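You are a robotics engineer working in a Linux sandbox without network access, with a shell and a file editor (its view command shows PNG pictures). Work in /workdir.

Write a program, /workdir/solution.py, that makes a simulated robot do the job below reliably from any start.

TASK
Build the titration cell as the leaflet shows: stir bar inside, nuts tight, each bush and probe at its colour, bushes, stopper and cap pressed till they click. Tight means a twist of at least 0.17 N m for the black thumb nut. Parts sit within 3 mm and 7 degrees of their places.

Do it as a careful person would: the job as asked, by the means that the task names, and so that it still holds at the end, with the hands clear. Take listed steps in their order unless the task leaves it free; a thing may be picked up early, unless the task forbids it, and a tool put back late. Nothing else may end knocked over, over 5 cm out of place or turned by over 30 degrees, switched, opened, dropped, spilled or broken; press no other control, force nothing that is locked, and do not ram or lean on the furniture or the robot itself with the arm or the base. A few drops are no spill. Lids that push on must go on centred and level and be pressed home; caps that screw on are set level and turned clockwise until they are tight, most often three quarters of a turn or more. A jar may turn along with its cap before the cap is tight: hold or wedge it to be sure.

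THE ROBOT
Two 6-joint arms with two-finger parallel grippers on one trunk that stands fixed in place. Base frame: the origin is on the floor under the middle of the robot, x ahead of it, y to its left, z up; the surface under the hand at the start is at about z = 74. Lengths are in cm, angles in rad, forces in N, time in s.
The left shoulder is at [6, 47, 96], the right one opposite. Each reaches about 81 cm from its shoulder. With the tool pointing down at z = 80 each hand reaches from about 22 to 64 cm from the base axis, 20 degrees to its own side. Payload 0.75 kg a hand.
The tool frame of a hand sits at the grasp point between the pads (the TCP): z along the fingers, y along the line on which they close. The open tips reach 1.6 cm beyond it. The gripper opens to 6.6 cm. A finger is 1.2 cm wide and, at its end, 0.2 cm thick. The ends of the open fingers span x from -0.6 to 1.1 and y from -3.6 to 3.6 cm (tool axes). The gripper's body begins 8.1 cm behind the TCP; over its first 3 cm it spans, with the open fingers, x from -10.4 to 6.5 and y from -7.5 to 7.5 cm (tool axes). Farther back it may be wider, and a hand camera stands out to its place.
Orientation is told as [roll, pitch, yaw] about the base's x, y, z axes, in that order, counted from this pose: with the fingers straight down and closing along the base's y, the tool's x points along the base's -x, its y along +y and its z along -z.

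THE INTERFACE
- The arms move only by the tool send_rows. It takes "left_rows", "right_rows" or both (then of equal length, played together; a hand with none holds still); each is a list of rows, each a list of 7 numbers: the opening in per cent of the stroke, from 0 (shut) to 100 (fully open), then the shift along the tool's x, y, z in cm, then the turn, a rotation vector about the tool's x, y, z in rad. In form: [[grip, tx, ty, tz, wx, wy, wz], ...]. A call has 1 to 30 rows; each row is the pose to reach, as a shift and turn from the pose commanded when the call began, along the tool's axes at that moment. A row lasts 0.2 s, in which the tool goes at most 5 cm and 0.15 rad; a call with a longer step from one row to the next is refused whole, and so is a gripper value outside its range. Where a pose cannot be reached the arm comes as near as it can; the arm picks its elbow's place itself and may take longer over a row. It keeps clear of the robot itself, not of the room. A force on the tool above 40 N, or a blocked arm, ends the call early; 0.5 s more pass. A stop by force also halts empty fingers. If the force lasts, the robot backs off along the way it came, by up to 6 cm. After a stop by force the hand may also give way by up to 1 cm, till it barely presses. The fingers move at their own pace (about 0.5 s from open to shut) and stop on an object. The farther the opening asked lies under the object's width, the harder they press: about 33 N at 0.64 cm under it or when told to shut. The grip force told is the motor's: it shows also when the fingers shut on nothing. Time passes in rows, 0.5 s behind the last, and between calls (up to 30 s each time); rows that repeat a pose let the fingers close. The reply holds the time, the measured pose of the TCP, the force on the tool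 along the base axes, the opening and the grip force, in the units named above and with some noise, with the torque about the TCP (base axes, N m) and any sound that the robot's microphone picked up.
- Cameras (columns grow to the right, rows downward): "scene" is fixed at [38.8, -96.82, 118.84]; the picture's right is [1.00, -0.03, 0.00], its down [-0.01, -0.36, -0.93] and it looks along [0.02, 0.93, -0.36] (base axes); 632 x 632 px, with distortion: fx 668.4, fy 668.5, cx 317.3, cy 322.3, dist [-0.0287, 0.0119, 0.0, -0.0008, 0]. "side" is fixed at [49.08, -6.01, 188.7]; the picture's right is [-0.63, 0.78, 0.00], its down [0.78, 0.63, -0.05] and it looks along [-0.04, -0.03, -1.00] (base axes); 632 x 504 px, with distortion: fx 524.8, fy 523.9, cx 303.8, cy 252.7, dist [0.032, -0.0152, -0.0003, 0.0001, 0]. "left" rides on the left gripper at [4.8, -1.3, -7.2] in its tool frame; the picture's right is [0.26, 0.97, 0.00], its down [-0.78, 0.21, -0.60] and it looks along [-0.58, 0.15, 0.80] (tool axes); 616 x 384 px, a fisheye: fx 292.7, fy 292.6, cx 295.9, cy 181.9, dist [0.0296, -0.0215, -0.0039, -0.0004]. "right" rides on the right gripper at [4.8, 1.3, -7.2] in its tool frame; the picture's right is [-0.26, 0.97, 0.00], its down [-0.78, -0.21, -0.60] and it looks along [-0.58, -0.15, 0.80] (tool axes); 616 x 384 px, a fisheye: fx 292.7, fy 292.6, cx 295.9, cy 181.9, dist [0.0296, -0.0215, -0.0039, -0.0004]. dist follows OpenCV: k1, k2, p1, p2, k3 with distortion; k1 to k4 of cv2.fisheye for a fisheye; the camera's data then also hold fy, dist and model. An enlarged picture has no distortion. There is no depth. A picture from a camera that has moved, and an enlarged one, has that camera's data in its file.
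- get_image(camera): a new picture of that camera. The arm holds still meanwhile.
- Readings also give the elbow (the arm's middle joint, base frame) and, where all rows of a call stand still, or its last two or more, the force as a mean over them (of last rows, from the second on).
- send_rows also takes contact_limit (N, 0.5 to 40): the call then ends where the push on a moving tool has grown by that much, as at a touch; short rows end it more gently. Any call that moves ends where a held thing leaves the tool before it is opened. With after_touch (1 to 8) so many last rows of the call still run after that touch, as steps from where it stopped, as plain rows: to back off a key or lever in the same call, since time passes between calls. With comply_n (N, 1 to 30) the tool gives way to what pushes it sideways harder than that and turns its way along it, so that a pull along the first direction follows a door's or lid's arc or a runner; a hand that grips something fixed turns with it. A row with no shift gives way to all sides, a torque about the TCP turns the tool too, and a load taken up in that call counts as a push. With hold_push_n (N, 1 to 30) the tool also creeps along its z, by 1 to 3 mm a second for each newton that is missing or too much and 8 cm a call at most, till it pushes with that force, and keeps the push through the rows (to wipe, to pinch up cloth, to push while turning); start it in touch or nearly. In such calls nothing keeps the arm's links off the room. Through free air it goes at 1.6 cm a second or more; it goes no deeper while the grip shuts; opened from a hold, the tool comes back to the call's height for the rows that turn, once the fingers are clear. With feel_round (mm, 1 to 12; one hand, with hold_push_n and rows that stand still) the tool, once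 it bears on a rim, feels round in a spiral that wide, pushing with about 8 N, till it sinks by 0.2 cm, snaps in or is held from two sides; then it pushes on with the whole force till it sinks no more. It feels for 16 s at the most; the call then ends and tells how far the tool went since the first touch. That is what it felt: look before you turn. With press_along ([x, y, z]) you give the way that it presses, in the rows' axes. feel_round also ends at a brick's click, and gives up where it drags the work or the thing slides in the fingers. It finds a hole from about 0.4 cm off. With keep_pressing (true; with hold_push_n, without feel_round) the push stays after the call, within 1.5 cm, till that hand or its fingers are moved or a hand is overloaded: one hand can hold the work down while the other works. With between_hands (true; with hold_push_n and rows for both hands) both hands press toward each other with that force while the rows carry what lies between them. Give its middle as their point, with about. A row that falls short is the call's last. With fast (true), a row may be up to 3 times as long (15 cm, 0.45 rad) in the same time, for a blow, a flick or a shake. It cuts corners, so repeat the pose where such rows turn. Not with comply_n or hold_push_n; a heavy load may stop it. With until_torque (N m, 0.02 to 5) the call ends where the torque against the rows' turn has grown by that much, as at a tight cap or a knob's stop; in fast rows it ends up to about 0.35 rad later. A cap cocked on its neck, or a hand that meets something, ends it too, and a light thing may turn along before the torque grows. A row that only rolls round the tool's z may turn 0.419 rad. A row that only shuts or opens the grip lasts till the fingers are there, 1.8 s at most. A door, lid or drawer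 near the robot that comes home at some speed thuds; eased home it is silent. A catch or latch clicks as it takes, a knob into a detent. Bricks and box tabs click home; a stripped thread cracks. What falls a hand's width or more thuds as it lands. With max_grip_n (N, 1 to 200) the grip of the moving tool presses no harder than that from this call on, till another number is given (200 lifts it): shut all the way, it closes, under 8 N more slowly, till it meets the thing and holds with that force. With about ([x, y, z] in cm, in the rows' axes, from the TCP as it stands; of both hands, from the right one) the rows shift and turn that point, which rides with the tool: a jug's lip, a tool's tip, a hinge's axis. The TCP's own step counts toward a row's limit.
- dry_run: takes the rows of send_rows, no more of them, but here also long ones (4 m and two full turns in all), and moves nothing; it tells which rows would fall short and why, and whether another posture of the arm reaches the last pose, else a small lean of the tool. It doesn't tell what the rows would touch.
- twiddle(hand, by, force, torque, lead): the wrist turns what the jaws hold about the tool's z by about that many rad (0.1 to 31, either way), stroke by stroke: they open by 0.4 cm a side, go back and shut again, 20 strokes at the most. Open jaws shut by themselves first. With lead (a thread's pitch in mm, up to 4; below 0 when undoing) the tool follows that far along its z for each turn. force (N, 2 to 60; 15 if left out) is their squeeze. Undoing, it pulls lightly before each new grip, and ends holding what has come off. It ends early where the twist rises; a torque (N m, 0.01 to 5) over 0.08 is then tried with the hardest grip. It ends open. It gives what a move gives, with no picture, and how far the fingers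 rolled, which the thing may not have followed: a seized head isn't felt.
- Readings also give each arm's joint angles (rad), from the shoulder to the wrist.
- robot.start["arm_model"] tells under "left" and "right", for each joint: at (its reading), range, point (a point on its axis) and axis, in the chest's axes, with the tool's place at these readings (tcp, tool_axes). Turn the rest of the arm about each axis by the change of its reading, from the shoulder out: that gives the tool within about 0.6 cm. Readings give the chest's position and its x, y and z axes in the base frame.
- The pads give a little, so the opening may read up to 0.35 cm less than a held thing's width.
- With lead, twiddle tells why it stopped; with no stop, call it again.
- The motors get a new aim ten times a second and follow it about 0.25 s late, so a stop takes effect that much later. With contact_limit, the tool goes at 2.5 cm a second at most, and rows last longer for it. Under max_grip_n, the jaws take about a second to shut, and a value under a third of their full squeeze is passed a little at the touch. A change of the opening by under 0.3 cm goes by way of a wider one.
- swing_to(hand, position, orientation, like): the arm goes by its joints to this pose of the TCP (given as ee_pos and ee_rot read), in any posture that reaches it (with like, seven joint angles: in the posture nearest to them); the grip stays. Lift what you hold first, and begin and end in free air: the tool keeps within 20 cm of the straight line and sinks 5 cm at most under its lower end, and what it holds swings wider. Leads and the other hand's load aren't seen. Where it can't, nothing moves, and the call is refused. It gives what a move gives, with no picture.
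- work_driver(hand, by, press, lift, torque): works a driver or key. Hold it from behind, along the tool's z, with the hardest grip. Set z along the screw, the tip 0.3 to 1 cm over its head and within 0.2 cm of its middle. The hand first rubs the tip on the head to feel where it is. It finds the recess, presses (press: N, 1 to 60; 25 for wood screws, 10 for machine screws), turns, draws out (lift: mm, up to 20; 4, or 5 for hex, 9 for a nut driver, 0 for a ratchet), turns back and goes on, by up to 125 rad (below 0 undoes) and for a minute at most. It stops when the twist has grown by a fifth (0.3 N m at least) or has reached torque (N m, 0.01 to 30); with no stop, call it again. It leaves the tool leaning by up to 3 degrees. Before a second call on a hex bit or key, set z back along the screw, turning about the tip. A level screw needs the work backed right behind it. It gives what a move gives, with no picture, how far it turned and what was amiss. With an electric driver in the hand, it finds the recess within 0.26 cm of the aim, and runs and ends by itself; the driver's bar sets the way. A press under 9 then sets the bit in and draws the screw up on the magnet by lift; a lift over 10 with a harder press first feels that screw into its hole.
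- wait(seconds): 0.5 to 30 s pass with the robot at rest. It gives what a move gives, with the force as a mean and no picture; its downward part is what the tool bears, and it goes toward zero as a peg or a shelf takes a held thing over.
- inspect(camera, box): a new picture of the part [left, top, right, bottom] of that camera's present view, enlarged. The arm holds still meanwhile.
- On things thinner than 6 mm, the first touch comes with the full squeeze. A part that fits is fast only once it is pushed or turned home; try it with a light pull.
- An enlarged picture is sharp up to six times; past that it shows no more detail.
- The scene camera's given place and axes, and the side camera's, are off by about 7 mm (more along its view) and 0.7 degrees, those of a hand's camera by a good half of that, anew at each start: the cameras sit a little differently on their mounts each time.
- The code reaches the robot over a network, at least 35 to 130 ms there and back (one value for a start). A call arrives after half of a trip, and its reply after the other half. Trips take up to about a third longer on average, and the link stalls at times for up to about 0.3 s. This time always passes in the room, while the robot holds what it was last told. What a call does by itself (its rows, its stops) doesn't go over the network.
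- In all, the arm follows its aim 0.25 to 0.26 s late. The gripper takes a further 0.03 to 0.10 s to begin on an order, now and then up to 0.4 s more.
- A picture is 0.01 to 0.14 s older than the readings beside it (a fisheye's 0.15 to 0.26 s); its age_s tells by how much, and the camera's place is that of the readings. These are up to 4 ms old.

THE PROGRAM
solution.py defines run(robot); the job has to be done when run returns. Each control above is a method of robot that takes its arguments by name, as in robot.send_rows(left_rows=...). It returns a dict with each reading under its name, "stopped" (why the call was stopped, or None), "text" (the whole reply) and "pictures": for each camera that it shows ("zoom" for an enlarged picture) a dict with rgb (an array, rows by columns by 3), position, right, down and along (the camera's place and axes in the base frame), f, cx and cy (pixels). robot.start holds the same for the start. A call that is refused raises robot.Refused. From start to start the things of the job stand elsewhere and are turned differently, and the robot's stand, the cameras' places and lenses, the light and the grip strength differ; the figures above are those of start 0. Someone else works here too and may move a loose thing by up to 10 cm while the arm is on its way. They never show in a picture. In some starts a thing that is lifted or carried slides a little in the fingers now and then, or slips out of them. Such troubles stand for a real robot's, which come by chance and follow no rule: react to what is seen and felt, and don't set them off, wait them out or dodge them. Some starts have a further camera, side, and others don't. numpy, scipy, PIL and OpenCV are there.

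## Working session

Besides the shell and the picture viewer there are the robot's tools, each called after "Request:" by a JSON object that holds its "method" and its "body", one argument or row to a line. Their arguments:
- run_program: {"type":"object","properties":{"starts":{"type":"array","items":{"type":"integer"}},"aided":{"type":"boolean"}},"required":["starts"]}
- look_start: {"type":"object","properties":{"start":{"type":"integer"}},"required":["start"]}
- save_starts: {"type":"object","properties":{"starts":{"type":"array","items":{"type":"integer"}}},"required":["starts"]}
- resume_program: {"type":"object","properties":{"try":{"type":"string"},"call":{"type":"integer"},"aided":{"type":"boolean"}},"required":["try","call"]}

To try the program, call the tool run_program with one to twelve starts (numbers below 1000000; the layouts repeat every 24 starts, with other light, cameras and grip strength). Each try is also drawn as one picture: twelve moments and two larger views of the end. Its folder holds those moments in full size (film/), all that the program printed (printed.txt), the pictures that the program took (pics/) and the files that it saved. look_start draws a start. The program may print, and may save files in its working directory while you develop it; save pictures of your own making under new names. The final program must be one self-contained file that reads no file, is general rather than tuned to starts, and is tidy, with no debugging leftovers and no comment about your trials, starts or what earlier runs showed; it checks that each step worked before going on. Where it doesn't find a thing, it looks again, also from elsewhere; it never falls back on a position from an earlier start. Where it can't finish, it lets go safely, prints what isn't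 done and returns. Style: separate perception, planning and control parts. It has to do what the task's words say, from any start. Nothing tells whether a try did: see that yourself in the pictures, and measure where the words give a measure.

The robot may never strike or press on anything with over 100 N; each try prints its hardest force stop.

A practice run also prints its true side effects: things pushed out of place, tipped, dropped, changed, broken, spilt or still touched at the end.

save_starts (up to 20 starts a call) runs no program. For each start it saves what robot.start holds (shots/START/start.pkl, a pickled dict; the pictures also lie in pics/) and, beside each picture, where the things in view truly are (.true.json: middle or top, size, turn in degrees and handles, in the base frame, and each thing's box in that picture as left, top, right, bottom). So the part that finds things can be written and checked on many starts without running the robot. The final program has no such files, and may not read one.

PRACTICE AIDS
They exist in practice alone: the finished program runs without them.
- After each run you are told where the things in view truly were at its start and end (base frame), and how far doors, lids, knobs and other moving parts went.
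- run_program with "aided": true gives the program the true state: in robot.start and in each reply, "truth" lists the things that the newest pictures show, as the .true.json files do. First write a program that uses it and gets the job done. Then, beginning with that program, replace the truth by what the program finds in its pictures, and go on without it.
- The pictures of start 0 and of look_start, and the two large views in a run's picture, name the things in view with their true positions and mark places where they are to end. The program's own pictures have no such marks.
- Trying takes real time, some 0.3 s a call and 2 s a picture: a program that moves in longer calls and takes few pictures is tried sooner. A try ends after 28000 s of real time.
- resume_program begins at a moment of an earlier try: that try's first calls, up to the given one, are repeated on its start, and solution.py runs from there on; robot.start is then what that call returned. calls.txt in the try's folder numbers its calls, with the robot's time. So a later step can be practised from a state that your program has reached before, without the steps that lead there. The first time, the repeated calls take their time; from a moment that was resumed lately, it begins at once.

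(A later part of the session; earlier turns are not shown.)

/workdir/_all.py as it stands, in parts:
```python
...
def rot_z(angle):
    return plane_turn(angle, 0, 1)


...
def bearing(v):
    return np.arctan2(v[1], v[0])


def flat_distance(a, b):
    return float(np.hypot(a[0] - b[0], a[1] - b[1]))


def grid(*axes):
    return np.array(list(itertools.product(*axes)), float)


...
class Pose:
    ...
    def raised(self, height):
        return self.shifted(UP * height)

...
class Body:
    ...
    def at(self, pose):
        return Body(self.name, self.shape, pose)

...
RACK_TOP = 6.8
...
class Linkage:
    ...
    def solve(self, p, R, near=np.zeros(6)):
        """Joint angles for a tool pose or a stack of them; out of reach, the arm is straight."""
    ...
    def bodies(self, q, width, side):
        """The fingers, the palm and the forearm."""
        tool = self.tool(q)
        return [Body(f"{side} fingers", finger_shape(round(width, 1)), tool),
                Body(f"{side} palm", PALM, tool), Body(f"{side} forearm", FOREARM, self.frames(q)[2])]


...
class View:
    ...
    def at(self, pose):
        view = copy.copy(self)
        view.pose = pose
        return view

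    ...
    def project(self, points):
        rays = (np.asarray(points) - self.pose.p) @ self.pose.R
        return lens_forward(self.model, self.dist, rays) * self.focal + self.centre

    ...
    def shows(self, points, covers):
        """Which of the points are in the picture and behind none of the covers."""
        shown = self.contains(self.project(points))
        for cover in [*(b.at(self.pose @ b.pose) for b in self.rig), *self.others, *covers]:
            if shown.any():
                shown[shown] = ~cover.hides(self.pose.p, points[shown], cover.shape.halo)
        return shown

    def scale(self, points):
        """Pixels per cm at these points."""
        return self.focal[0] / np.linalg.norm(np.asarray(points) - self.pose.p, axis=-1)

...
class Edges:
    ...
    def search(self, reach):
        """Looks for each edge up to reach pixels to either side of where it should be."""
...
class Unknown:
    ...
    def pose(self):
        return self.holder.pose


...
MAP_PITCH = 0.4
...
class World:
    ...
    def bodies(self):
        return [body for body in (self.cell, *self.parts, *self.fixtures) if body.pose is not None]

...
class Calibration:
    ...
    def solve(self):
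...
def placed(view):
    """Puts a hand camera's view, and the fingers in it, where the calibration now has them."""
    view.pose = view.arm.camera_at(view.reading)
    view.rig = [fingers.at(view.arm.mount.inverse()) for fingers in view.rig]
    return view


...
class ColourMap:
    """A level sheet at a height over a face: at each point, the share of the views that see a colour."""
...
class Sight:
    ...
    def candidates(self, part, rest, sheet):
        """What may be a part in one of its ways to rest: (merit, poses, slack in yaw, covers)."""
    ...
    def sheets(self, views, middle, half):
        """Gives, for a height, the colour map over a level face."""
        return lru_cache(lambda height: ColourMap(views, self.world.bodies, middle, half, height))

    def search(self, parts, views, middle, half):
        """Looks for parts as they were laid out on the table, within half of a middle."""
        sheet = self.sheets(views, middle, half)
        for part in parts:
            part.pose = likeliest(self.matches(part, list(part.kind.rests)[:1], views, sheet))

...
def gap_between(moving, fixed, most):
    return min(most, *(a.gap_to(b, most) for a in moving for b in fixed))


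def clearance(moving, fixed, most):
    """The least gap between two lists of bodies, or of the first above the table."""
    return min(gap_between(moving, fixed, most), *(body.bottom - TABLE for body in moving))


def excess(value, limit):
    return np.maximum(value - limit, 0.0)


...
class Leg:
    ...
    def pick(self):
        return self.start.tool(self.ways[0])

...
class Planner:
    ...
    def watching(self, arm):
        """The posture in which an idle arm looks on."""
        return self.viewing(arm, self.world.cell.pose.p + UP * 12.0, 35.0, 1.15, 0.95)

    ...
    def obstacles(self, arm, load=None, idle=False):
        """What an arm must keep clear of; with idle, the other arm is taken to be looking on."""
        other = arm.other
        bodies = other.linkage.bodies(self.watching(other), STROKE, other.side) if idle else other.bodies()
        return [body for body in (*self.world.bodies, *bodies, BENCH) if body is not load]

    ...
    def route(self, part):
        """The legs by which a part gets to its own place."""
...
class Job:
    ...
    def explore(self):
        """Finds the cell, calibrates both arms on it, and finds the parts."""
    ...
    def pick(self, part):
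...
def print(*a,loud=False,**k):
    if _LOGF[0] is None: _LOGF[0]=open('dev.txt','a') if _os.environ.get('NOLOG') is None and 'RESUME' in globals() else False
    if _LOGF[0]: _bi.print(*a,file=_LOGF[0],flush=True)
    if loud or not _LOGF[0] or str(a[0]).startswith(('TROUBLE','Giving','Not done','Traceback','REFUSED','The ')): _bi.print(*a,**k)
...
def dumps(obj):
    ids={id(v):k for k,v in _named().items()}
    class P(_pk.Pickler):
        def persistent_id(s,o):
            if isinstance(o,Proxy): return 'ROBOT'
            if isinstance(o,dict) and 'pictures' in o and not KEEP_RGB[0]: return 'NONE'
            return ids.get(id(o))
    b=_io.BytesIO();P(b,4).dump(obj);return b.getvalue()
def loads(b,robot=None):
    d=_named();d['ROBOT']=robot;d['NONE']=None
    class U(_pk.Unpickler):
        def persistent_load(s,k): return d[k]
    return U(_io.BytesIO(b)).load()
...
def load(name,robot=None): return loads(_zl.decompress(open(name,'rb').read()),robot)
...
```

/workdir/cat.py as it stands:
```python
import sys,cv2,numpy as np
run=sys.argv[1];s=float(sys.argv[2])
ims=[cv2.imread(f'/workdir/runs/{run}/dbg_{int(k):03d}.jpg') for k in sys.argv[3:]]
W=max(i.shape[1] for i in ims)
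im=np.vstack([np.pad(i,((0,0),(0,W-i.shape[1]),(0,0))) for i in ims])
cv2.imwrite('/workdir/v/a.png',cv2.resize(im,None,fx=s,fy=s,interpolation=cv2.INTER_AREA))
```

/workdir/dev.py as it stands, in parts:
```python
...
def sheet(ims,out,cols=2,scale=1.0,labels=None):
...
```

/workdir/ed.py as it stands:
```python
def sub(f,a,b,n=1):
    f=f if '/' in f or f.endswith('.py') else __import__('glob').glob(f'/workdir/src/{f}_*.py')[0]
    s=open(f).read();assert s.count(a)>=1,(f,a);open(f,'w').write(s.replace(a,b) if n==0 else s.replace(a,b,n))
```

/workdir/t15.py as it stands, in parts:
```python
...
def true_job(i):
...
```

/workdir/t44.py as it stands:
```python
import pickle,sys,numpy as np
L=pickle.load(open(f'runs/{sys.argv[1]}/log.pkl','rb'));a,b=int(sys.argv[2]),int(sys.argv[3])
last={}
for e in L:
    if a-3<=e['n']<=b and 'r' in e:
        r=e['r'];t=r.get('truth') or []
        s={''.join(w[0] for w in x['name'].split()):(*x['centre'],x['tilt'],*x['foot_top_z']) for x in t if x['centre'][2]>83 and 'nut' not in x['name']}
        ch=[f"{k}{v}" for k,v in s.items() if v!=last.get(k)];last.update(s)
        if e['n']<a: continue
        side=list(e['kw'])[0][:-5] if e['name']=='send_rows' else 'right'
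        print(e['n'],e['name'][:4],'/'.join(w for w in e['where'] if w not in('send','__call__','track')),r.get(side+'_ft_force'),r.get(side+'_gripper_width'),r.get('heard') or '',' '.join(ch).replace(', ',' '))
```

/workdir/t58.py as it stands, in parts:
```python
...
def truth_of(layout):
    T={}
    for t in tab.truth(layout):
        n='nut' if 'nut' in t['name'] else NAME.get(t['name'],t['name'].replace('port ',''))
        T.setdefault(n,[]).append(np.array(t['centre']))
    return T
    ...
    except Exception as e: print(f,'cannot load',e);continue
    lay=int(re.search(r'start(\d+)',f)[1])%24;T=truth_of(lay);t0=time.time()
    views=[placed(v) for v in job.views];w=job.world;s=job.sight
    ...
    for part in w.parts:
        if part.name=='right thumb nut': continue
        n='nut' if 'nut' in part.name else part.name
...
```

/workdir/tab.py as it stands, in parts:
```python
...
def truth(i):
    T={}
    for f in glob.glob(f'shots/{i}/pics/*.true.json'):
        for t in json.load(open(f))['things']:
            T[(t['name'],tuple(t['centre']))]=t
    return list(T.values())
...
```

```bash
cd /workdir; export OMP_NUM_THREADS=1; python3 t44.py 031_start16 478 486 | cut -c1-260; python3 cat.py 031_start16 0.9 16 17; cat a0.log | wc -l; cat src/c_linkage.py
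```

```text
478 swin stand_by/travel/cross/swing [5.9, 3.8, 0.4] 3.54  
479 send travel/cross [6.7, 5.3, 0.8] 3.54  
480 swin reach/travel/cross/swing [6.3, 5.0, 0.2] 3.54  
481 send travel/cross [-6.7, 5.1, 6.0] 3.29  
482 send pick/approach/open_to [-11.2, 6.1, 5.8] 3.13  
483 insp pick/approach/spot/zoom None None  
484 send grasp/glide [-3.5, 3.4, 2.8] 3.6  
485 wait assemble/install/persist/take_stock [0.4, -0.2, 3.1] 3.54  
486 send travel/cross [3.7, -2.2, -7.3] 3.08  
22
# ======================================================================================
# Kinematics of an arm
# ======================================================================================

UPPER_ARM = np.array([5.955, 0.0, 30.0])
LOWER_ARM, HAND_LENGTH, LONGEST_REACH = 30.0, 19.975, 59.9
JOINT_LOW = np.array([-3.05, -1.815, 0.035, -3.05, -1.83, -3.05])
JOINT_HIGH = np.array([3.05, 1.222, 3.107, 3.05, 2.2, 3.05])
ELBOW_STRAIGHT = np.arctan2(UPPER_ARM[0], UPPER_ARM[2])
HAND_DOWN = np.diag([-1.0, 1.0, -1.0])


def leaning(lean, heading=0.0):
    """Tool axes with the fingers leaning toward a heading and the camera behind them."""
    return rot_z(heading) @ rot_y(-lean) @ HAND_DOWN


class Linkage:
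    """Waist, shoulder, elbow, forearm roll, wrist pitch and wrist roll."""

    TURNS = (rot_z, rot_y, rot_y, rot_z, rot_y, rot_z)
    AXES = (2, 1, 1, 2, 1, 2)
    LINKS = (ORIGIN, ORIGIN, UPPER_ARM, UP * LOWER_ARM, ORIGIN, ORIGIN)
    MASSES = ((1, UPPER_ARM / 2, 0.8), (2, UP * LOWER_ARM / 2, 0.6), (5, (-0.5, 0.0, 6.5), 0.9))

    def __init__(self, shoulder):
        self.shoulder = shoulder

    def frames(self, q):
        frames = [Pose(self.shoulder)]
        for angle, link, turn in zip(q, self.LINKS, self.TURNS):
            frames.append(Pose(frames[-1](link), frames[-1].R @ turn(angle)))
        return frames[1:]

    def tool(self, q):
        return self.frames(q)[-1] @ Pose(UP * HAND_LENGTH)

    def jacobian(self, q, point):
        """How a point on the tool shifts and how the tool turns, for each joint."""
        frames = self.frames(q)
        axes = np.array([frame.R[:, k] for frame, k in zip(frames, self.AXES)])
        return np.vstack([np.cross(axes, point - [frame.p for frame in frames]).T, axes.T])

    def weight_torques(self, q):
        """The torque of the arm's own weight about each joint, in N m."""
        frames = self.frames(q)
        return sum(-0.0981 * mass * self.jacobian(q, frames[link](at))[2] * (np.arange(6) <= link)
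                   for link, at, mass in self.MASSES)

    def solve(self, p, R, near=np.zeros(6)):
        """Joint angles for a tool pose or a stack of them; out of reach, the arm is straight."""
        wrist = p - R[..., 2] * HAND_LENGTH - self.shoulder
        upper = np.linalg.norm(UPPER_ARM)
        bend = np.arccos(np.clip(((wrist ** 2).sum(-1) - upper ** 2 - LOWER_ARM ** 2)
                                 / (2 * upper * LOWER_ARM), -1, 1))
        waist = np.arctan2(wrist[..., 1], wrist[..., 0])
        dip = (np.arctan2(np.hypot(wrist[..., 0], wrist[..., 1]), wrist[..., 2])
               - np.arctan2(LOWER_ARM * np.sin(bend), upper + LOWER_ARM * np.cos(bend)))
        M = (rot_z(waist) @ rot_y(dip + bend)).swapaxes(-1, -2) @ R
        roll, spin = np.arctan2(M[..., 1, 2], M[..., 0, 2]), np.arctan2(M[..., 2, 1], -M[..., 2, 0])
        pitch = np.arccos(np.clip(M[..., 2, 2], -1, 1))
        arm = [waist, dip - ELBOW_STRAIGHT, bend + ELBOW_STRAIGHT]
        plain = np.stack([*arm, roll, pitch, spin], -1)
        flipped = np.stack([*arm, wrap(roll + np.pi), -pitch, wrap(spin + np.pi)], -1)
        nearer = np.abs(plain - near).sum(-1) <= np.abs(flipped - near).sum(-1)
        return np.where(nearer[..., None], plain, flipped)

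    def within_reach(self, tool):
        """The tool pose, drawn toward the shoulder as far as it takes to reach it."""
        wrist = tool.p - tool.axis * HAND_LENGTH - self.shoulder
        return tool.shifted(-unit(wrist) * max(0.0, np.linalg.norm(wrist) - LONGEST_REACH))

    def approach(self, start, goal, point, tolerance, ease):
        """Joint angles near start that bring the tool near goal, by weighted least squares.

        tolerance is the error allowed in the place of a point (tool axes) and in the tool's
        turn, along the base axes; ease is how far each joint may move for as much.
        """
        q, tolerance, ease = start, np.asarray(tolerance), np.broadcast_to(ease, 6)
        for _ in range(4):
            at = self.tool(q) @ Pose(point)
            rows = np.vstack([self.jacobian(q, at.p) / tolerance[:, None], np.diag(1 / ease)])
            misses = np.r_[at.twist_to(goal @ Pose(point)) / tolerance, (start - q) / ease]
            q = q + np.linalg.lstsq(rows, misses, rcond=None)[0]
            q = np.clip(q, JOINT_LOW, JOINT_HIGH)
        return q

    def straight_way(self, a, b):
        """Postures between two, with the tool on a straight line and the wrist never flipping."""
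        start, end = self.tool(a), self.tool(b)
        shares = np.linspace(0, 1, int(np.linalg.norm(end.p - start.p) / 2.0 + np.abs(b - a).max() / 0.2) + 2)
        return [self.approach(a + share * (b - a), start.toward(end, share), ORIGIN, spread(0.02, 0.05), 0.1)
                for share in shares[1:]]

    def bodies(self, q, width, side):
        """The fingers, the palm and the forearm."""
        tool = self.tool(q)
        return [Body(f"{side} fingers", finger_shape(round(width, 1)), tool),
                Body(f"{side} palm", PALM, tool), Body(f"{side} forearm", FOREARM, self.frames(q)[2])]
```

View /workdir/v/a.png

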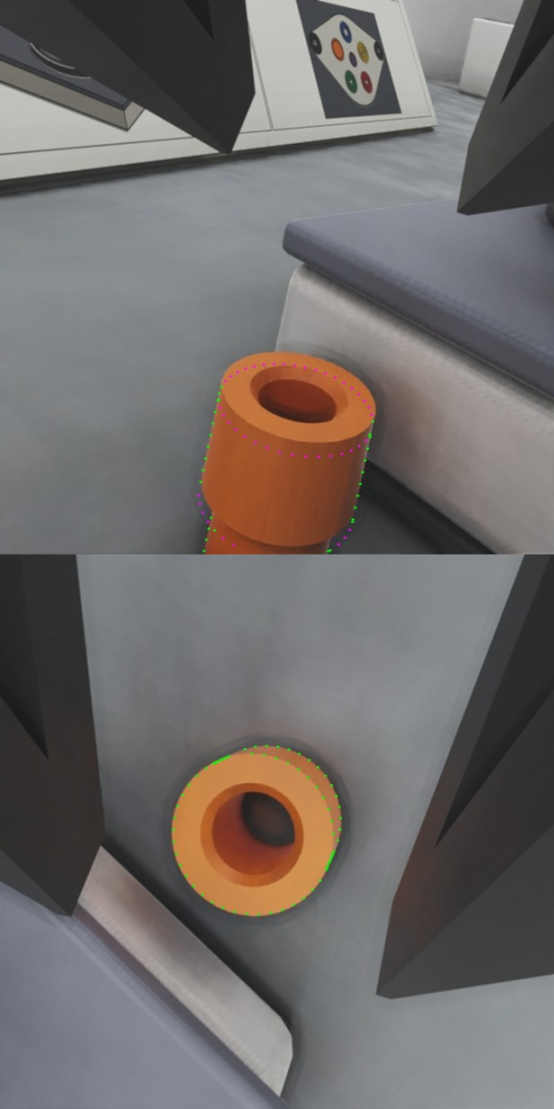

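```bash
cd /workdir; export OMP_NUM_THREADS=1; cat > t59.py <<'E'
from t15 import *
def gaps(pl,way):
    arm,part=pl.planner.arms[way[0]],pl.part;fixed=pl.planner.obstacles(arm,part,idle=True);G=[]
    for h in (0.0,*np.linspace(0.35,pl.rise,7)):
        tool=pl.tool(way).raised(h)
        f,*rest=arm.linkage.bodies(arm.linkage.solve(tool.p,tool.R),part.kind.width+pl.plays[way],arm.side)
        G.append((gap_between([f],fixed,2),clearance(rest,[*fixed,part.at(pl.pose)],2.5)))
    return np.array(G)
if __name__=='__main__':
  j=load('runs/031_start16/state_0476.bin');p=[p for p in j.world.parts if p.name=='orange bush'][0]
  for a in j.arms: a.reading=j.planner.watching(a)
  print(p.pose.p,j.world.cell.pose.p,[t['centre'] for t in tab.truth(16) if 'orange port' in t['name']])
  for k in range(6):
    legs=j.planner.route(p);l=legs[0]
    print('+'.join(map(show,legs)),[round(l.cost,1) for l in legs],'yaw',round(np.degrees(bearing(l.pick.axis))),gaps(l.start,l.ways[0]).T)
    p.tried.append(l.pick)
E
python3 t59.py; cat a0.log | wc -l
```

```text
[57.48  0.64 74.  ] [ 53.25 -10.75  74.  ] [[57.0, 1.4, 75.1]]
L54n [np.float64(9.2)] yaw -60 [[0.39 0.2  0.15 0.32 0.63 0.64 1.03 1.43]
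 [1.99 2.34 2.5  2.5  2.5  2.5  2.5  2.5 ]]
L42n+R28 [np.float64(9.4), np.float64(2.5)] yaw -60 [[0.52 0.46 0.4  0.27 0.29 0.6  0.91 0.99]
 [1.21 1.26 1.05 1.44 1.71 1.75 2.5  2.5 ]]
L54n [np.float64(12.2)] yaw -60 [[0.39 0.2  0.15 0.32 0.63 0.64 1.03 1.43]
 [1.99 2.34 2.5  2.5  2.5  2.5  2.5  2.5 ]]
L42n+R28 [np.float64(12.4), np.float64(2.5)] yaw -60 [[0.52 0.46 0.4  0.27 0.29 0.6  0.91 0.99]
 [1.21 1.26 1.05 1.44 1.71 1.75 2.5  2.5 ]]
L54n [np.float64(15.2)] yaw -60 [[0.39 0.2  0.15 0.32 0.63 0.64 1.03 1.43]
 [1.99 2.34 2.5  2.5  2.5  2.5  2.5  2.5 ]]
L42n+R28 [np.float64(15.4), np.float64(2.5)] yaw -60 [[0.52 0.46 0.4  0.27 0.29 0.6  0.91 0.99]
 [1.21 1.26 1.05 1.44 1.71 1.75 2.5  2.5 ]]
24
```

```bash
cd /workdir; export OMP_NUM_THREADS=1; python3 - <<'E'
from ed import sub
sub('f','''        return (4.0 if self.is_last else 10.0) * (0.5 - near) + 0.6 * (2.5 - far) - 0.2
''','''        risk = 4.0 * (0.5 - near) if self.is_last else 10.0 * (0.5 - near) + 30.0 * excess(0.3, near)
        return risk + 0.6 * (2.5 - far) - 0.2
''')
E
sleep 120; cat a0.log | wc -l; ls cand*.pkl
```

```text
28ls: cannot access 'cand*.pkl': No such file or directory
```

```bash
cd /workdir; export OMP_NUM_THREADS=1; cat /tmp/bash_jobs.1000/5b9b14d93cce/stderr | tail; tail -n 2 a0.log; tail -n 2 a1.log; sleep 20; ls -la cand*.pkl; cat > t60.py <<'E'
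import pickle,numpy as np,collections
np.set_printoptions(precision=2,suppress=True,linewidth=220)
C=[c for k in (0,1) for c in pickle.load(open(f'cand{k}.pkl','rb')) if not c['inrack'] or 'probe' in c['name']]
def bal(h,ang,n=4):
    # share averaged per sector of the outward normal, the sectors aligned with the main direction
    a0=np.angle(np.exp(2j*ang).sum())/2
    s=np.round((ang-a0)/(2*np.pi/n)).astype(int)%n
    return np.mean([h[s==k].mean() for k in range(n) if (s==k).any()])
def pooled(c,n=4):
    F=c['F'][:n];h=np.concatenate([f['hits'] for f in F]) if F else np.zeros(0)
    return h.mean() if len(h)>=30 else 0
def old(c): return pooled(c)+0.3*c['merit']
def report(fn,name,show=6):
    T=collections.defaultdict(list);Fa=collections.defaultdict(list);by=collections.defaultdict(list)
    for c in C:
        c['s']=fn(c);k=c['name'].split()[-1];by[c['f'],c['name']].append(c)
    bad=[];nt=[]
    for (f,n),cs in by.items():
        k=n.split()[-1];t=sorted([c['s'] for c in cs if c['d']<1.3]);fa=[c for c in cs if c['d']>2.0]
        if not t: nt.append((f[5:-12],n));continue
        t=t[-2:][0] if n=='nut' else t[-1]
        T[k].append(t);b=max(fa,key=lambda c:c['s']) if fa else None
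        Fa[k].append(b['s'] if b else 0);bad.append((t-Fa[k][-1],f[5:-12],n,t,b and b['mid'][:2].round(0),b and len(b['F'])))
    print('==',name,'no true candidate:',nt if show>6 else len(nt))
    for k in T: print(f'{k:8s} true',np.percentile(T[k],[0,2,10,50]),'false',np.percentile(Fa[k],[50,90,98,100]))
    for b in sorted(bad,key=lambda b:b[0])[:show]: print('  %.2f %s %s true %.2f'%b[:4],*b[4:])
if __name__=='__main__':
    print(len(C));report(old,'old',12)
E
python3 t60.py
```

```text
real	13m32.946s
user	13m7.039s
sys	0m3.467s
tail: option used in invalid context -- 3
runs/031_start22/explore.bin 30
runs/031_start4/explore.bin 30
runs/031_start23/explore.bin 24
runs/031_start5/explore.bin 31
-rw-r--r-- 1 agent agent 25967820 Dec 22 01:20 cand0.pkl
-rw-r--r-- 1 agent agent 25865311 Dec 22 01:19 cand1.pkl
3479
== old no true candidate: [('031_start18', 'green bush'), ('031_start23', 'stir bar')]
bar      true [0.76 0.8  0.84 0.94] false [0.71 0.77 0.93 0.95]
lid      true [0.91 0.91 0.94 1.05] false [0.19 0.31 0.41 0.43]
nut      true [0.96 0.97 0.99 1.08] false [0.53 0.63 0.68 0.69]
bush     true [0.88 0.95 1.02 1.11] false [0.13 0.86 0.97 1.02]
stopper  true [0.96 0.97 1.   1.05] false [0. 0. 0. 0.]
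probe    true [0.95 0.97 1.02 1.15] false [0.4  0.64 1.02 1.08]
cap      true [1.1  1.11 1.14 1.2 ] false [0.86 0.96 1.12 1.13]
  -0.00 030_start16 cap true 1.13 [58.  1.] 8
  0.03 031_start16 cap true 1.15 [58.  1.] 8
  0.04 031_start18 green probe true 1.12 [ 27. -40.] 1
  0.05 031_start21 stir bar true 0.76 [61. 20.] 8
  0.07 027_start15 stir bar true 0.80 [60. 36.] 8
  0.07 030_start0 stir bar true 0.84 [ 33. -18.] 4
  0.08 031_start16 yellow probe true 1.15 [42. 21.] 1
  0.09 021_start24 stir bar true 0.80 [ 33. -17.] 6
  0.09 022_start3 stir bar true 0.93 [28. 28.] 2
  0.09 031_start21 cap true 1.19 [43. 20.] 8
  0.10 025_start1 stir bar true 0.84 [66. 24.] 8
  0.11 024_start15 stir bar true 0.81 [60. 36.] 8
```

```bash
cd /workdir; export OMP_NUM_THREADS=1; cat > t61.py <<'E'
from t60 import *
def per(f,tint=0,balanced=True,graded=False):
    h=f['hits'].astype(float)
    if graded: h=h*f['weight']
    if tint==1: h=h*(f['either']|(f['inside']&~f['outside']))
    if tint==2: h=h*(f['either']|~f['outside'])
    if tint==3: h=h*(f['either']|f['inside'])
    return bal(h,f['ang']) if balanced else h.mean()
def mk(n=8,prior=0.5,pw=1.0,cw=0.3,power=1,**k):
    def fn(c):
        F=[f for f in c['F'][:n] if len(f['hits'])>=12]
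        if not F: return 0
        w=np.array([min(f['scale']/10,1.2)**power for f in F]);s=np.array([per(f,**k) for f in F])
        return (w@s+prior*pw)/(w.sum()+pw)+cw*c['merit']
    return fn
if __name__=='__main__':
  for kw in [dict(balanced=False,pw=0),dict(pw=0),dict(),dict(graded=True),dict(tint=1),dict(tint=2),dict(tint=3)]:
    report(mk(**kw),str(kw),4)
E
python3 t61.py
```

```text
== {'balanced': False, 'pw': 0} no true candidate: 2
bar      true [0.77 0.8  0.83 0.94] false [0.71 0.78 0.91 0.96]
lid      true [0.86 0.87 0.89 0.98] false [0.19 0.3  0.38 0.4 ]
nut      true [0.98 0.99 1.01 1.09] false [0.51 0.62 0.68 0.71]
bush     true [0.87 0.93 1.02 1.1 ] false [0.13 0.85 0.95 1.06]
stopper  true [0.96 0.96 1.   1.07] false [0. 0. 0. 0.]
probe    true [0.87 0.9  0.97 1.14] false [0.39 0.65 1.02 1.08]
cap      true [1.1  1.11 1.14 1.19] false [0.81 0.87 1.01 1.04]
  0.04 027_start15 stir bar true 0.80 [60. 36.] 8
  0.04 024_start15 stir bar true 0.80 [60. 36.] 8
  0.05 031_start18 green probe true 1.13 [ 27. -40.] 1
  0.05 031_start16 yellow probe true 1.12 [42. 21.] 1
== {'pw': 0} no true candidate: 2
bar      true [0.68 0.69 0.76 0.87] false [0.67 0.73 0.83 0.84]
lid      true [0.87 0.88 0.9  1.  ] false [0.19 0.3  0.39 0.41]
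nut      true [0.94 0.96 0.98 1.07] false [0.53 0.64 0.66 0.7 ]
bush     true [0.93 0.98 1.06 1.13] false [0.12 0.82 0.93 1.04]
stopper  true [0.95 0.97 0.99 1.06] false [0. 0. 0. 0.]
probe    true [0.85 0.88 0.97 1.13] false [0.41 0.68 1.   1.11]
cap      true [1.1  1.11 1.13 1.19] false [0.81 0.88 1.02 1.05]
  -0.01 031_start16 yellow probe true 1.10 [42. 21.] 1
  0.02 031_start18 green probe true 1.13 [ 27. -40.] 1
  0.02 030_start3 stir bar true 0.86 [29. 35.] 2
  0.03 024_start15 stir bar true 0.69 [60. 36.] 8
== {} no true candidate: 2
bar      true [0.69 0.7  0.75 0.83] false [0.67 0.72 0.78 0.79]
lid      true [0.85 0.85 0.87 0.95] false [0.42 0.45 0.46 0.47]
nut      true [0.85 0.85 0.87 0.96] false [0.56 0.63 0.66 0.69]
bush     true [0.86 0.91 0.98 1.06] false [0.27 0.8  0.87 0.92]
stopper  true [0.85 0.87 0.9  0.96] false [0. 0. 0. 0.]
probe    true [0.82 0.84 0.92 1.08] false [0.47 0.68 0.84 0.94]
cap      true [0.95 0.97 1.01 1.08] false [0.8  0.85 0.99 1.02]
  0.00 030_start16 cap true 1.01 [58.  1.] 8
  0.02 031_start16 cap true 1.03 [58.  1.] 8
  0.03 024_start15 stir bar true 0.69 [60. 36.] 8
  0.03 031_start21 stir bar true 0.71 [ 33. -18.] 5
== {'graded': True} no true candidate: 2
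bar      true [0.68 0.69 0.74 0.83] false [0.65 0.69 0.75 0.77]
lid      true [0.83 0.83 0.85 0.94] false [0.41 0.44 0.46 0.47]
nut      true [0.84 0.84 0.85 0.94] false [0.48 0.59 0.6  0.61]
bush     true [0.85 0.89 0.97 1.05] false [0.25 0.79 0.86 0.92]
stopper  true [0.85 0.86 0.88 0.95] false [0. 0. 0. 0.]
probe    true [0.75 0.78 0.86 1.05] false [0.43 0.65 0.84 0.94]
cap      true [0.93 0.96 0.98 1.05] false [0.76 0.82 0.96 0.99]
  -0.00 030_start16 cap true 0.98 [58.  1.] 8
  0.01 031_start16 cap true 1.00 [58.  1.] 8
  0.04 024_start15 stir bar true 0.69 [60. 36.] 8
  0.04 026_start15 stir bar true 0.68 [60. 36.] 8
== {'tint': 1} no true candidate: 2
bar      true [0.64 0.64 0.69 0.82] false [0.6  0.65 0.72 0.73]
lid      true [0.45 0.48 0.49 0.54] false [0.4  0.44 0.45 0.46]
nut      true [0.57 0.58 0.59 0.63] false [0.37 0.56 0.57 0.58]
bush     true [0.43 0.52 0.71 0.9 ] false [0.23 0.65 0.74 0.81]
stopper  true [0.76 0.78 0.8  0.85] false [0. 0. 0. 0.]
probe    true [0.37 0.4  0.44 1.  ] false [0.43 0.65 0.84 0.94]
cap      true [0.84 0.86 0.9  0.94] false [0.67 0.73 0.8  0.82]
  -0.24 031_start18 orange probe true 0.45 [ 25. -46.] 1
  -0.22 026_start13 orange probe true 0.41 [ 37. -33.] 1
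  -0.19 028_start13 orange probe true 0.42 [ 37. -33.] 1
  -0.18 027_start13 orange probe true 0.41 [ 37. -33.] 1
== {'tint': 2} no true candidate: 2
bar      true [0.69 0.7  0.72 0.83] false [0.62 0.67 0.73 0.73]
lid      true [0.55 0.55 0.57 0.66] false [0.41 0.45 0.46 0.47]
nut      true [0.66 0.69 0.71 0.76] false [0.49 0.58 0.61 0.62]
bush     true [0.79 0.83 0.9  0.95] false [0.27 0.67 0.76 0.89]
stopper  true [0.79 0.79 0.83 0.86] false [0. 0. 0. 0.]
probe    true [0.71 0.74 0.78 1.07] false [0.46 0.66 0.84 0.94]
cap      true [0.85 0.88 0.9  0.95] false [0.68 0.74 0.8  0.82]
  0.04 025_start1 stir bar true 0.70 [ 44. -23.] 5
  0.05 031_start1 stir bar true 0.70 [ 44. -23.] 5
  0.06 024_start1 stir bar true 0.72 [ 44. -23.] 5
  0.07 027_start1 stir bar true 0.73 [ 44. -23.] 5
== {'tint': 3} no true candidate: 2
bar      true [0.64 0.67 0.7  0.82] false [0.66 0.7  0.78 0.79]
lid      true [0.5  0.52 0.55 0.58] false [0.41 0.44 0.45 0.46]
nut      true [0.65 0.65 0.66 0.8 ] false [0.47 0.6  0.62 0.64]
bush     true [0.45 0.55 0.78 1.  ] false [0.23 0.77 0.85 0.91]
stopper  true [0.84 0.85 0.88 0.94] false [0. 0. 0. 0.]
probe    true [0.4  0.44 0.52 1.  ] false [0.45 0.66 0.84 0.94]
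cap      true [0.93 0.96 1.   1.06] false [0.79 0.84 0.99 1.02]
  -0.21 026_start1 orange probe true 0.46 [ 39. -34.] 1
  -0.18 031_start18 orange probe true 0.54 [ 25. -46.] 1
  -0.16 031_start23 orange probe true 0.40 [ 24. -35.] 2
  -0.15 026_start13 orange probe true 0.50 [ 37. -33.] 1
```

```bash
cd /workdir; export OMP_NUM_THREADS=1; cat > t62.py <<'E'
from t60 import *
def sect(f,graded,n=4):
    h=f['hits']*(f['weight'] if graded else 1.0);ang=f['ang']
    a0=np.angle(np.exp(2j*ang).sum())/2
    s=np.round((ang-a0)/(2*np.pi/n)).astype(int)%n
    return np.array([h[s==k].mean() for k in range(n) if (s==k).sum()>1])
def mk(n=8,prior=0.5,pw=1.0,cw=0.3,power=1,graded=True,how='min'):
    def fn(c):
        F=[f for f in c['F'][:n] if len(f['hits'])>=12]
        if not F: return 0
        w=np.array([min(f['scale']/10,1.2)**power for f in F]);S=[sect(f,graded) for f in F]
        s=np.array([{'min':x.min(),'mix':(x.min()+x.mean())/2,'mean':x.mean(),'sq':x.mean()**2}[how] for x in S])
        return (w@s+prior*pw)/(w.sum()+pw)+cw*c['merit']
    return fn
if __name__=='__main__':
  for kw in [dict(prior=.3),dict(prior=.4,how='mix'),dict(prior=.4,how='mix',cw=0.5),dict(prior=.4,how='mix',cw=0.5,power=2,pw=.5)]:
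    report(mk(**kw),str(kw),6)
  b=[c for c in C if c['name']=='stir bar'];print(np.percentile([c['merit'] for c in b if c['d']<1.3],[0,5,25,50]),np.percentile([c['merit'] for c in b if c['d']>2],[50,75,90,100]))
E
python3 t62.py
```

```text
== {'prior': 0.3} no true candidate: 2
bar      true [0.25 0.26 0.27 0.31] false [0.32 0.38 0.4  0.44]
lid      true [0.71 0.71 0.72 0.81] false [0.28 0.3  0.3  0.32]
nut      true [0.52 0.53 0.63 0.76] false [0.29 0.39 0.42 0.45]
bush     true [0.61 0.63 0.77 0.87] false [0.15 0.56 0.65 0.75]
stopper  true [0.63 0.63 0.7  0.78] false [0. 0. 0. 0.]
probe    true [0.54 0.57 0.71 0.91] false [0.28 0.48 0.69 0.78]
cap      true [0.77 0.78 0.84 0.92] false [0.54 0.66 0.78 0.81]
  -0.11 031_start5 stir bar true 0.28 [70. 20.] 8
  -0.10 031_start1 stir bar true 0.25 [58. 29.] 8
  -0.09 026_start14 stir bar true 0.28 [64.  9.] 8
  -0.09 025_start10 stir bar true 0.28 [53. 15.] 8
  -0.07 022_start3 stir bar true 0.31 [28. 28.] 2
  -0.07 025_start15 stir bar true 0.30 [60. 36.] 8
== {'prior': 0.4, 'how': 'mix'} no true candidate: 2
bar      true [0.49 0.49 0.52 0.58] false [0.48 0.52 0.54 0.56]
lid      true [0.77 0.77 0.78 0.87] false [0.34 0.37 0.38 0.39]
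nut      true [0.68 0.68 0.74 0.85] false [0.38 0.49 0.51 0.52]
bush     true [0.73 0.76 0.87 0.96] false [0.2  0.67 0.75 0.83]
stopper  true [0.73 0.74 0.81 0.87] false [0. 0. 0. 0.]
probe    true [0.65 0.67 0.78 0.98] false [0.36 0.55 0.76 0.86]
cap      true [0.87 0.88 0.91 0.99] false [0.65 0.73 0.87 0.9 ]
  -0.01 030_start16 cap true 0.88 [58.  1.] 8
  -0.01 024_start15 stir bar true 0.49 [60. 36.] 8
  -0.00 025_start15 stir bar true 0.52 [60. 36.] 8
  0.01 031_start5 stir bar true 0.53 [70. 20.] 8
  0.01 026_start15 stir bar true 0.50 [60. 36.] 8
  0.02 031_start16 cap true 0.91 [58.  1.] 8
== {'prior': 0.4, 'how': 'mix', 'cw': 0.5} no true candidate: 2
bar      true [0.62 0.62 0.65 0.73] false [0.6  0.65 0.66 0.69]
lid      true [0.89 0.89 0.9  1.  ] false [0.4  0.43 0.45 0.47]
nut      true [0.8  0.81 0.86 0.98] false [0.49 0.58 0.61 0.62]
bush     true [0.86 0.9  1.02 1.11] false [0.22 0.83 0.91 1.  ]
stopper  true [0.83 0.83 0.91 0.99] false [0. 0. 0. 0.]
probe    true [0.73 0.75 0.87 1.13] false [0.43 0.68 0.87 1.04]
cap      true [0.97 1.01 1.05 1.16] false [0.82 0.9  1.04 1.07]
  -0.02 030_start16 cap true 1.05 [58.  1.] 8
  0.01 024_start15 stir bar true 0.62 [60. 36.] 8
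  0.01 031_start16 cap true 1.08 [58.  1.] 8
  0.02 025_start15 stir bar true 0.66 [60. 36.] 8
  0.03 025_start1 stir bar true 0.63 [ 44. -23.] 5
  0.04 026_start15 stir bar true 0.64 [60. 36.] 8
== {'prior': 0.4, 'how': 'mix', 'cw': 0.5, 'power': 2, 'pw': 0.5} no true candidate: 2
bar      true [0.61 0.62 0.65 0.73] false [0.59 0.64 0.66 0.68]
lid      true [0.91 0.91 0.92 1.03] false [0.41 0.43 0.45 0.47]
nut      true [0.8  0.82 0.87 1.02] false [0.47 0.58 0.6  0.61]
bush     true [0.88 0.92 1.05 1.14] false [0.19 0.86 1.   1.1 ]
stopper  true [0.85 0.85 0.94 1.01] false [0. 0. 0. 0.]
probe    true [0.77 0.79 0.91 1.16] false [0.41 0.68 0.94 1.1 ]
cap      true [1.02 1.04 1.07 1.18] false [0.83 0.9  1.06 1.09]
  -0.03 030_start16 cap true 1.06 [58.  1.] 8
  0.00 031_start16 cap true 1.09 [58.  1.] 8
  0.00 024_start15 stir bar true 0.61 [60. 36.] 8
  0.01 025_start15 stir bar true 0.64 [60. 36.] 8
  0.01 031_start16 yellow probe true 1.11 [42. 21.] 1
  0.02 026_start15 stir bar true 0.62 [60. 36.] 8
[0.62 0.65 0.7  0.73] [0.56 0.59 0.65 0.74]
```

```bash
cd /workdir; export OMP_NUM_THREADS=1; cat > t63.py <<'E'
from t58 import *
import t60
rows=[];lab=[]
def crops(views,c):
    at=c['mid'];vs=sorted([v for v in views if v.shows(at[None],[job.world.cell])[0]],key=lambda v:-v.scale(at))[:4];out=[]
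    for v in vs:
        p=v.project(at);s=v.scale(at);k=150/(7*s)
        M=np.array([[k,0,75-k*p[0]],[0,k,75-k*p[1]]]);out.append(cv2.warpAffine(v.rgb,M,(150,150),flags=cv2.INTER_CUBIC)[::-1,::-1])
    return np.hstack(out+[np.zeros((150,150,3),np.uint8)]*(4-len(out)))
for r in sys.argv[1:]:
    f=f'runs/{r}/explore.bin';job=load(f);views=[placed(v) for v in job.views]
    cs=[c for c in t60.C if c['f']==f and c['name']=='stir bar']
    t=[c for c in cs if c['d']<1.3] or [dict(mid=truth_of(int(r.split('start')[1])%24)['stir bar'][0],F=[],merit=0)];fa=max([c for c in cs if c['d']>2],key=t60.old)
    for c in (t[0],fa): rows.append(crops(views,c));lab.append('%s %s %.2f m%.2f'%(r[4:],c['mid'][:2].round(),t60.pooled(c),c['merit']))
sheet(rows,'v/a.png',2,labels=lab)
E
python3 t63.py 024_start15 031_start21 025_start1 030_start0 022_start3 031_start5 031_start22 031_start18 031_start23
```

```text
(no output)
```

View /workdir/v/a.png

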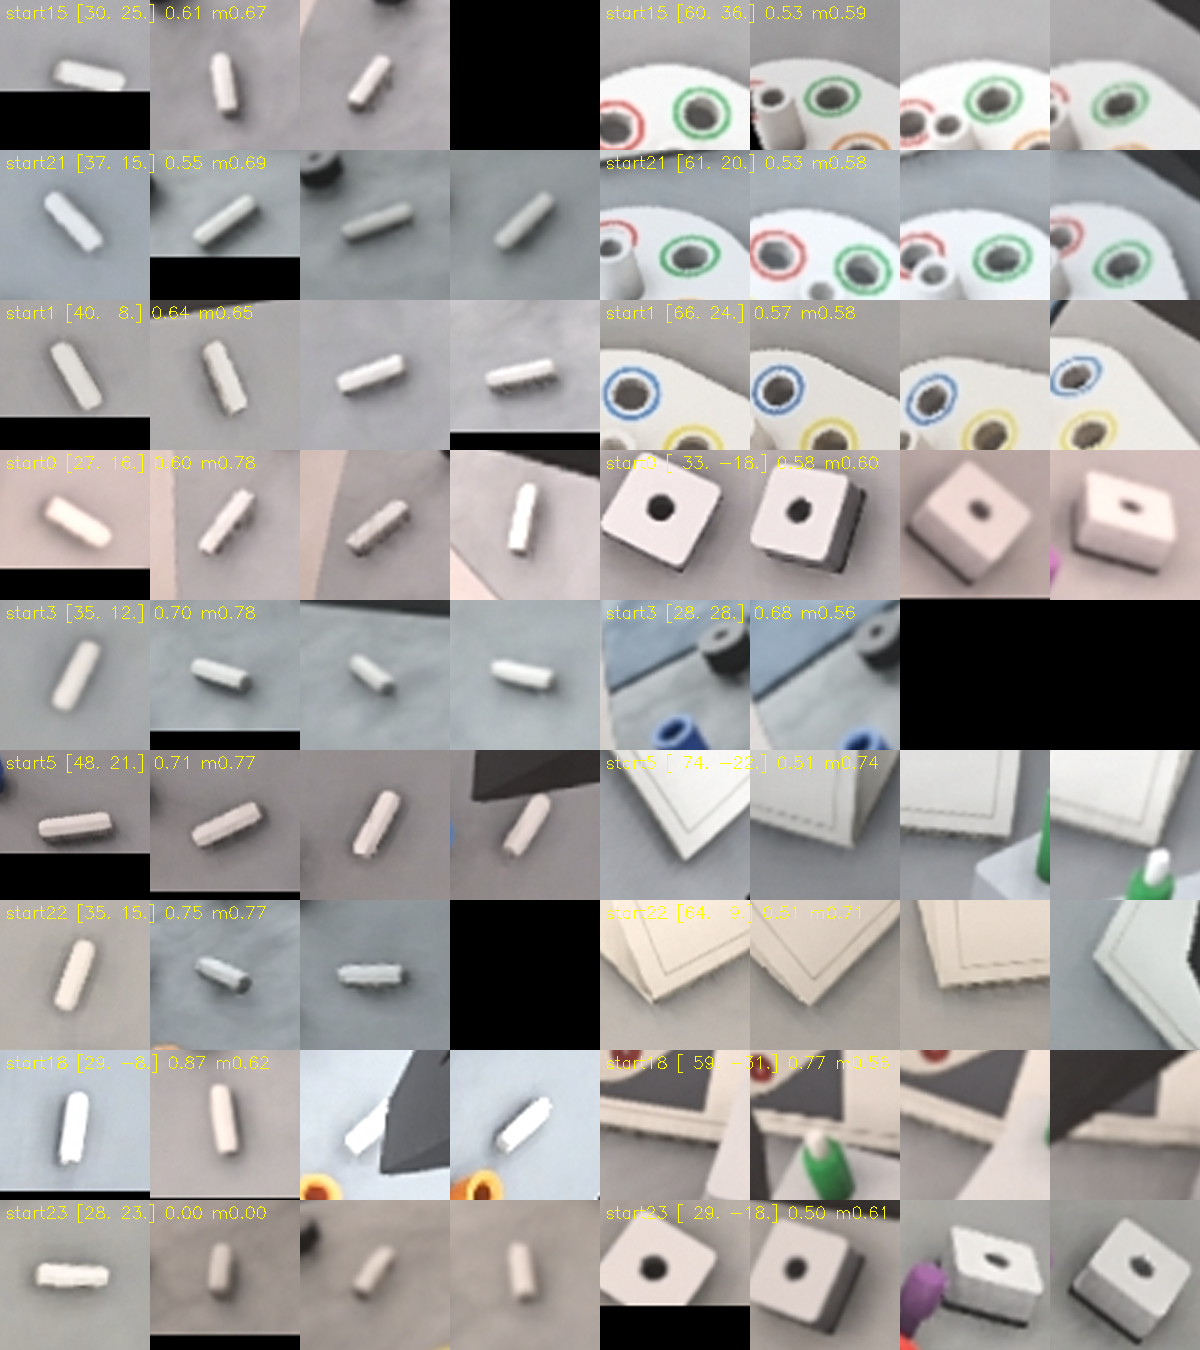

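```bash
cd /workdir; export OMP_NUM_THREADS=1; cat > t64.py <<'E'
# cache colour maps
from t58 import *
out={}
for f in sorted(glob.glob('runs/0[23]*/explore.bin'))[int(sys.argv[1])::2]:
    job=load(f);views=[placed(v) for v in job.views];w=job.world
    for p in w.parts: p.pose=None
    sh=job.sight.sheets(views,w.cell.pose.p+[-5.,-3,0],(21.,42.))
    out[f]=dumps((w.cell.pose,{h:sh(h) for h in (RACK_TOP+.7,1.0,0.6)}))
pickle.dump(out,open(f'maps{sys.argv[1]}.pkl','wb'))
E
(python3 t64.py 0 &); time python3 t64.py 1; sleep 3
cat > t65.py <<'E'
from t58 import *
import collections
M={k:loads(v) for n in (0,1) for k,v in pickle.load(open(f'maps{n}.pkl','rb')).items()}
def variant(mix):
  def patches(self, colour, footprint, yaws, most):
        half = int(np.abs(footprint).max() * 1.42 / MAP_PITCH) + 4
        cells = grid(*[np.arange(-half, half + 1) * MAP_PITCH] * 2)
        planes = ConvexHull(footprint).equations
        merits = []
        def mean(area): return cv2.filter2D(self.shares[colour], -1, (area/area.sum()).reshape(2*half+1,-1))
        for yaw in yaws:
            local=cells @ rot_z(yaw)[:2, :2]
            outside = (local @ planes[:, :2].T + planes[:, 2]).max(1)
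            inner, ring = outside < 0.05, np.abs(outside - 1.0) < 0.6
            beyond=np.c_[local-footprint.max(0),footprint.min(0)-local].argmax(1)
            sides=[mean(ring&(beyond==k)) for k in range(4)]
            merits.append(mean(inner)-mix*np.max(sides,0)-(1-mix)*np.mean(sides,0))
        merit, turn = np.max(merits, 0), np.argmax(merits, 0)
        peaks = np.argwhere((merit >= cv2.dilate(merit, np.ones((9, 9)))) & (merit > 0.04))
        found = [(merit[i, j], np.array([self.axes[0][i], self.axes[1][j], self.floor]), yaws[turn[i, j]]) for i, j in peaks]
        return sorted(found, key=lambda patch: -patch[0])[:12]
  return patches
j=true_job(0)
for mix in (0,1):
  ColourMap.patches=variant(mix);R_=collections.defaultdict(list)
  for f,(cell,maps) in M.items():
    T=truth_of(int(re.search(r'start(\d+)',f)[1])%24)
    for part in j.world.parts:
        if part.name=='right thumb nut' : continue
        n='nut' if 'nut' in part.name else part.name
        cs=[(m,min(flat_distance(part.at(g[0]).middle,t) for t in T[n]),part.at(g[0]).middle) for m,g,_,_ in j.sight.candidates(part,list(part.kind.rests)[0],maps.get)]
        t=[(k,c[0],c[1]) for k,c in enumerate(cs) if c[1]<1.8];fa=[c for c in cs if c[1]>2.5]
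        t=t[:2][-1] if n=='nut' and len(t)>1 else t[0] if t else (99,0,0)
        R_[n.split()[-1] if 'orange p' not in n else 'tube'].append((*t,fa[0][0] if fa else 0))
        if t[0]>2 and n!='lid': print('   ',f[5:-12],n,t[:2],[(round(c[0],2),c[2][:2].round()) for c in fa[:2]])
  print('mix',mix)
  for k,v in R_.items():
    v=np.array(v);print(f'{k:8s} rank',np.percentile(v[:,0],[50,90,100]),'true',np.percentile(v[:,1],[0,2,10,50]),'false',np.percentile(v[:,3],[50,90,100]),'d',np.percentile(v[:,2],[50,100]))
E
time python3 t65.py
```

```text
    026_start14 stopper (99, 0) []
    027_start14 stopper (99, 0) []
    031_start18 green bush (99, 0) [(np.float64(0.11), array([ 56., -49.])), (np.float64(0.07), array([ 56., -31.]))]
    031_start18 stopper (99, 0) []
    031_start23 stir bar (9, np.float64(0.45920808103576816)) [(np.float64(0.67), array([ 28., -18.])), (np.float64(0.59), array([50., 15.]))]
mix 0
bar      rank [0. 1. 9.] true [0.46 0.61 0.67 0.73] false [0.65 0.7  0.74] d [0.47 1.02]
lid      rank [0. 0. 0.] true [0.47 0.51 0.54 0.65] false [0.33 0.37 0.47] d [0.49 1.27]
nut      rank [1. 2. 2.] true [0.56 0.56 0.57 0.62] false [0.52 0.64 0.7 ] d [0.5  1.73]
bush     rank [ 0.  1. 99.] true [0.   0.57 0.71 0.77] false [0.13 0.81 0.88] d [0.43 1.33]
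stopper  rank [ 0.  0. 99.] true [0.   0.   0.47 0.6 ] false [0.   0.   0.39] d [0.51 1.09]
probe    rank [0.  0.1 1. ] true [0.52 0.56 0.62 0.77] false [0.33 0.63 0.9 ] d [0.47 1.02]
tube     rank [1. 1. 2.] true [0.32 0.34 0.37 0.42] false [0.53 0.74 0.91] d [0.87 1.55]
cap      rank [0. 1. 1.] true [0.49 0.56 0.77 0.84] false [0.83 0.86 0.87] d [0.51 1.06]
    025_start15 nut (3, np.float64(0.39953190778005676)) [(np.float64(0.52), array([50., 20.])), (np.float64(0.49), array([ 33., -10.]))]
    026_start14 stopper (99, 0) [(np.float64(0.37), array([ 33., -37.]))]
    027_start14 stopper (99, 0) [(np.float64(0.37), array([ 33., -37.]))]
    026_start7 stopper (99, 0) []
    031_start18 green bush (99, 0) [(np.float64(0.09), array([ 56., -49.])), (np.float64(0.07), array([ 56., -31.]))]
    031_start18 stopper (99, 0) []
mix 1
bar      rank [0. 0. 1.] true [0.45 0.53 0.62 0.71] false [0.48 0.54 0.68] d [0.47 1.02]
lid      rank [0. 1. 1.] true [0.24 0.3  0.32 0.58] false [0.28 0.33 0.36] d [0.55 1.48]
nut      rank [1.  1.1 3. ] true [0.38 0.39 0.41 0.47] false [0.37 0.51 0.62] d [0.74 1.73]
bush     rank [ 0.  0. 99.] true [0.   0.51 0.56 0.67] false [0.11 0.65 0.85] d [0.47 1.33]
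stopper  rank [ 0.  0. 99.] true [0.   0.   0.27 0.44] false [0.   0.06 0.37] d [0.52 1.21]
probe    rank [0. 1. 2.] true [0.38 0.4  0.48 0.65] false [0.31 0.59 0.9 ] d [0.49 1.45]
tube     rank [1. 1. 2.] true [0.29 0.3  0.32 0.38] false [0.52 0.74 0.91] d [0.85 1.49]
cap      rank [1. 1. 1.] true [0.32 0.38 0.57 0.68] false [0.73 0.78 0.83] d [0.41 1.06]
real	1m3.980s
user	0m57.603s
sys	0m4.181s

real	3m44.035s
user	3m42.676s
sys	0m0.819s
```

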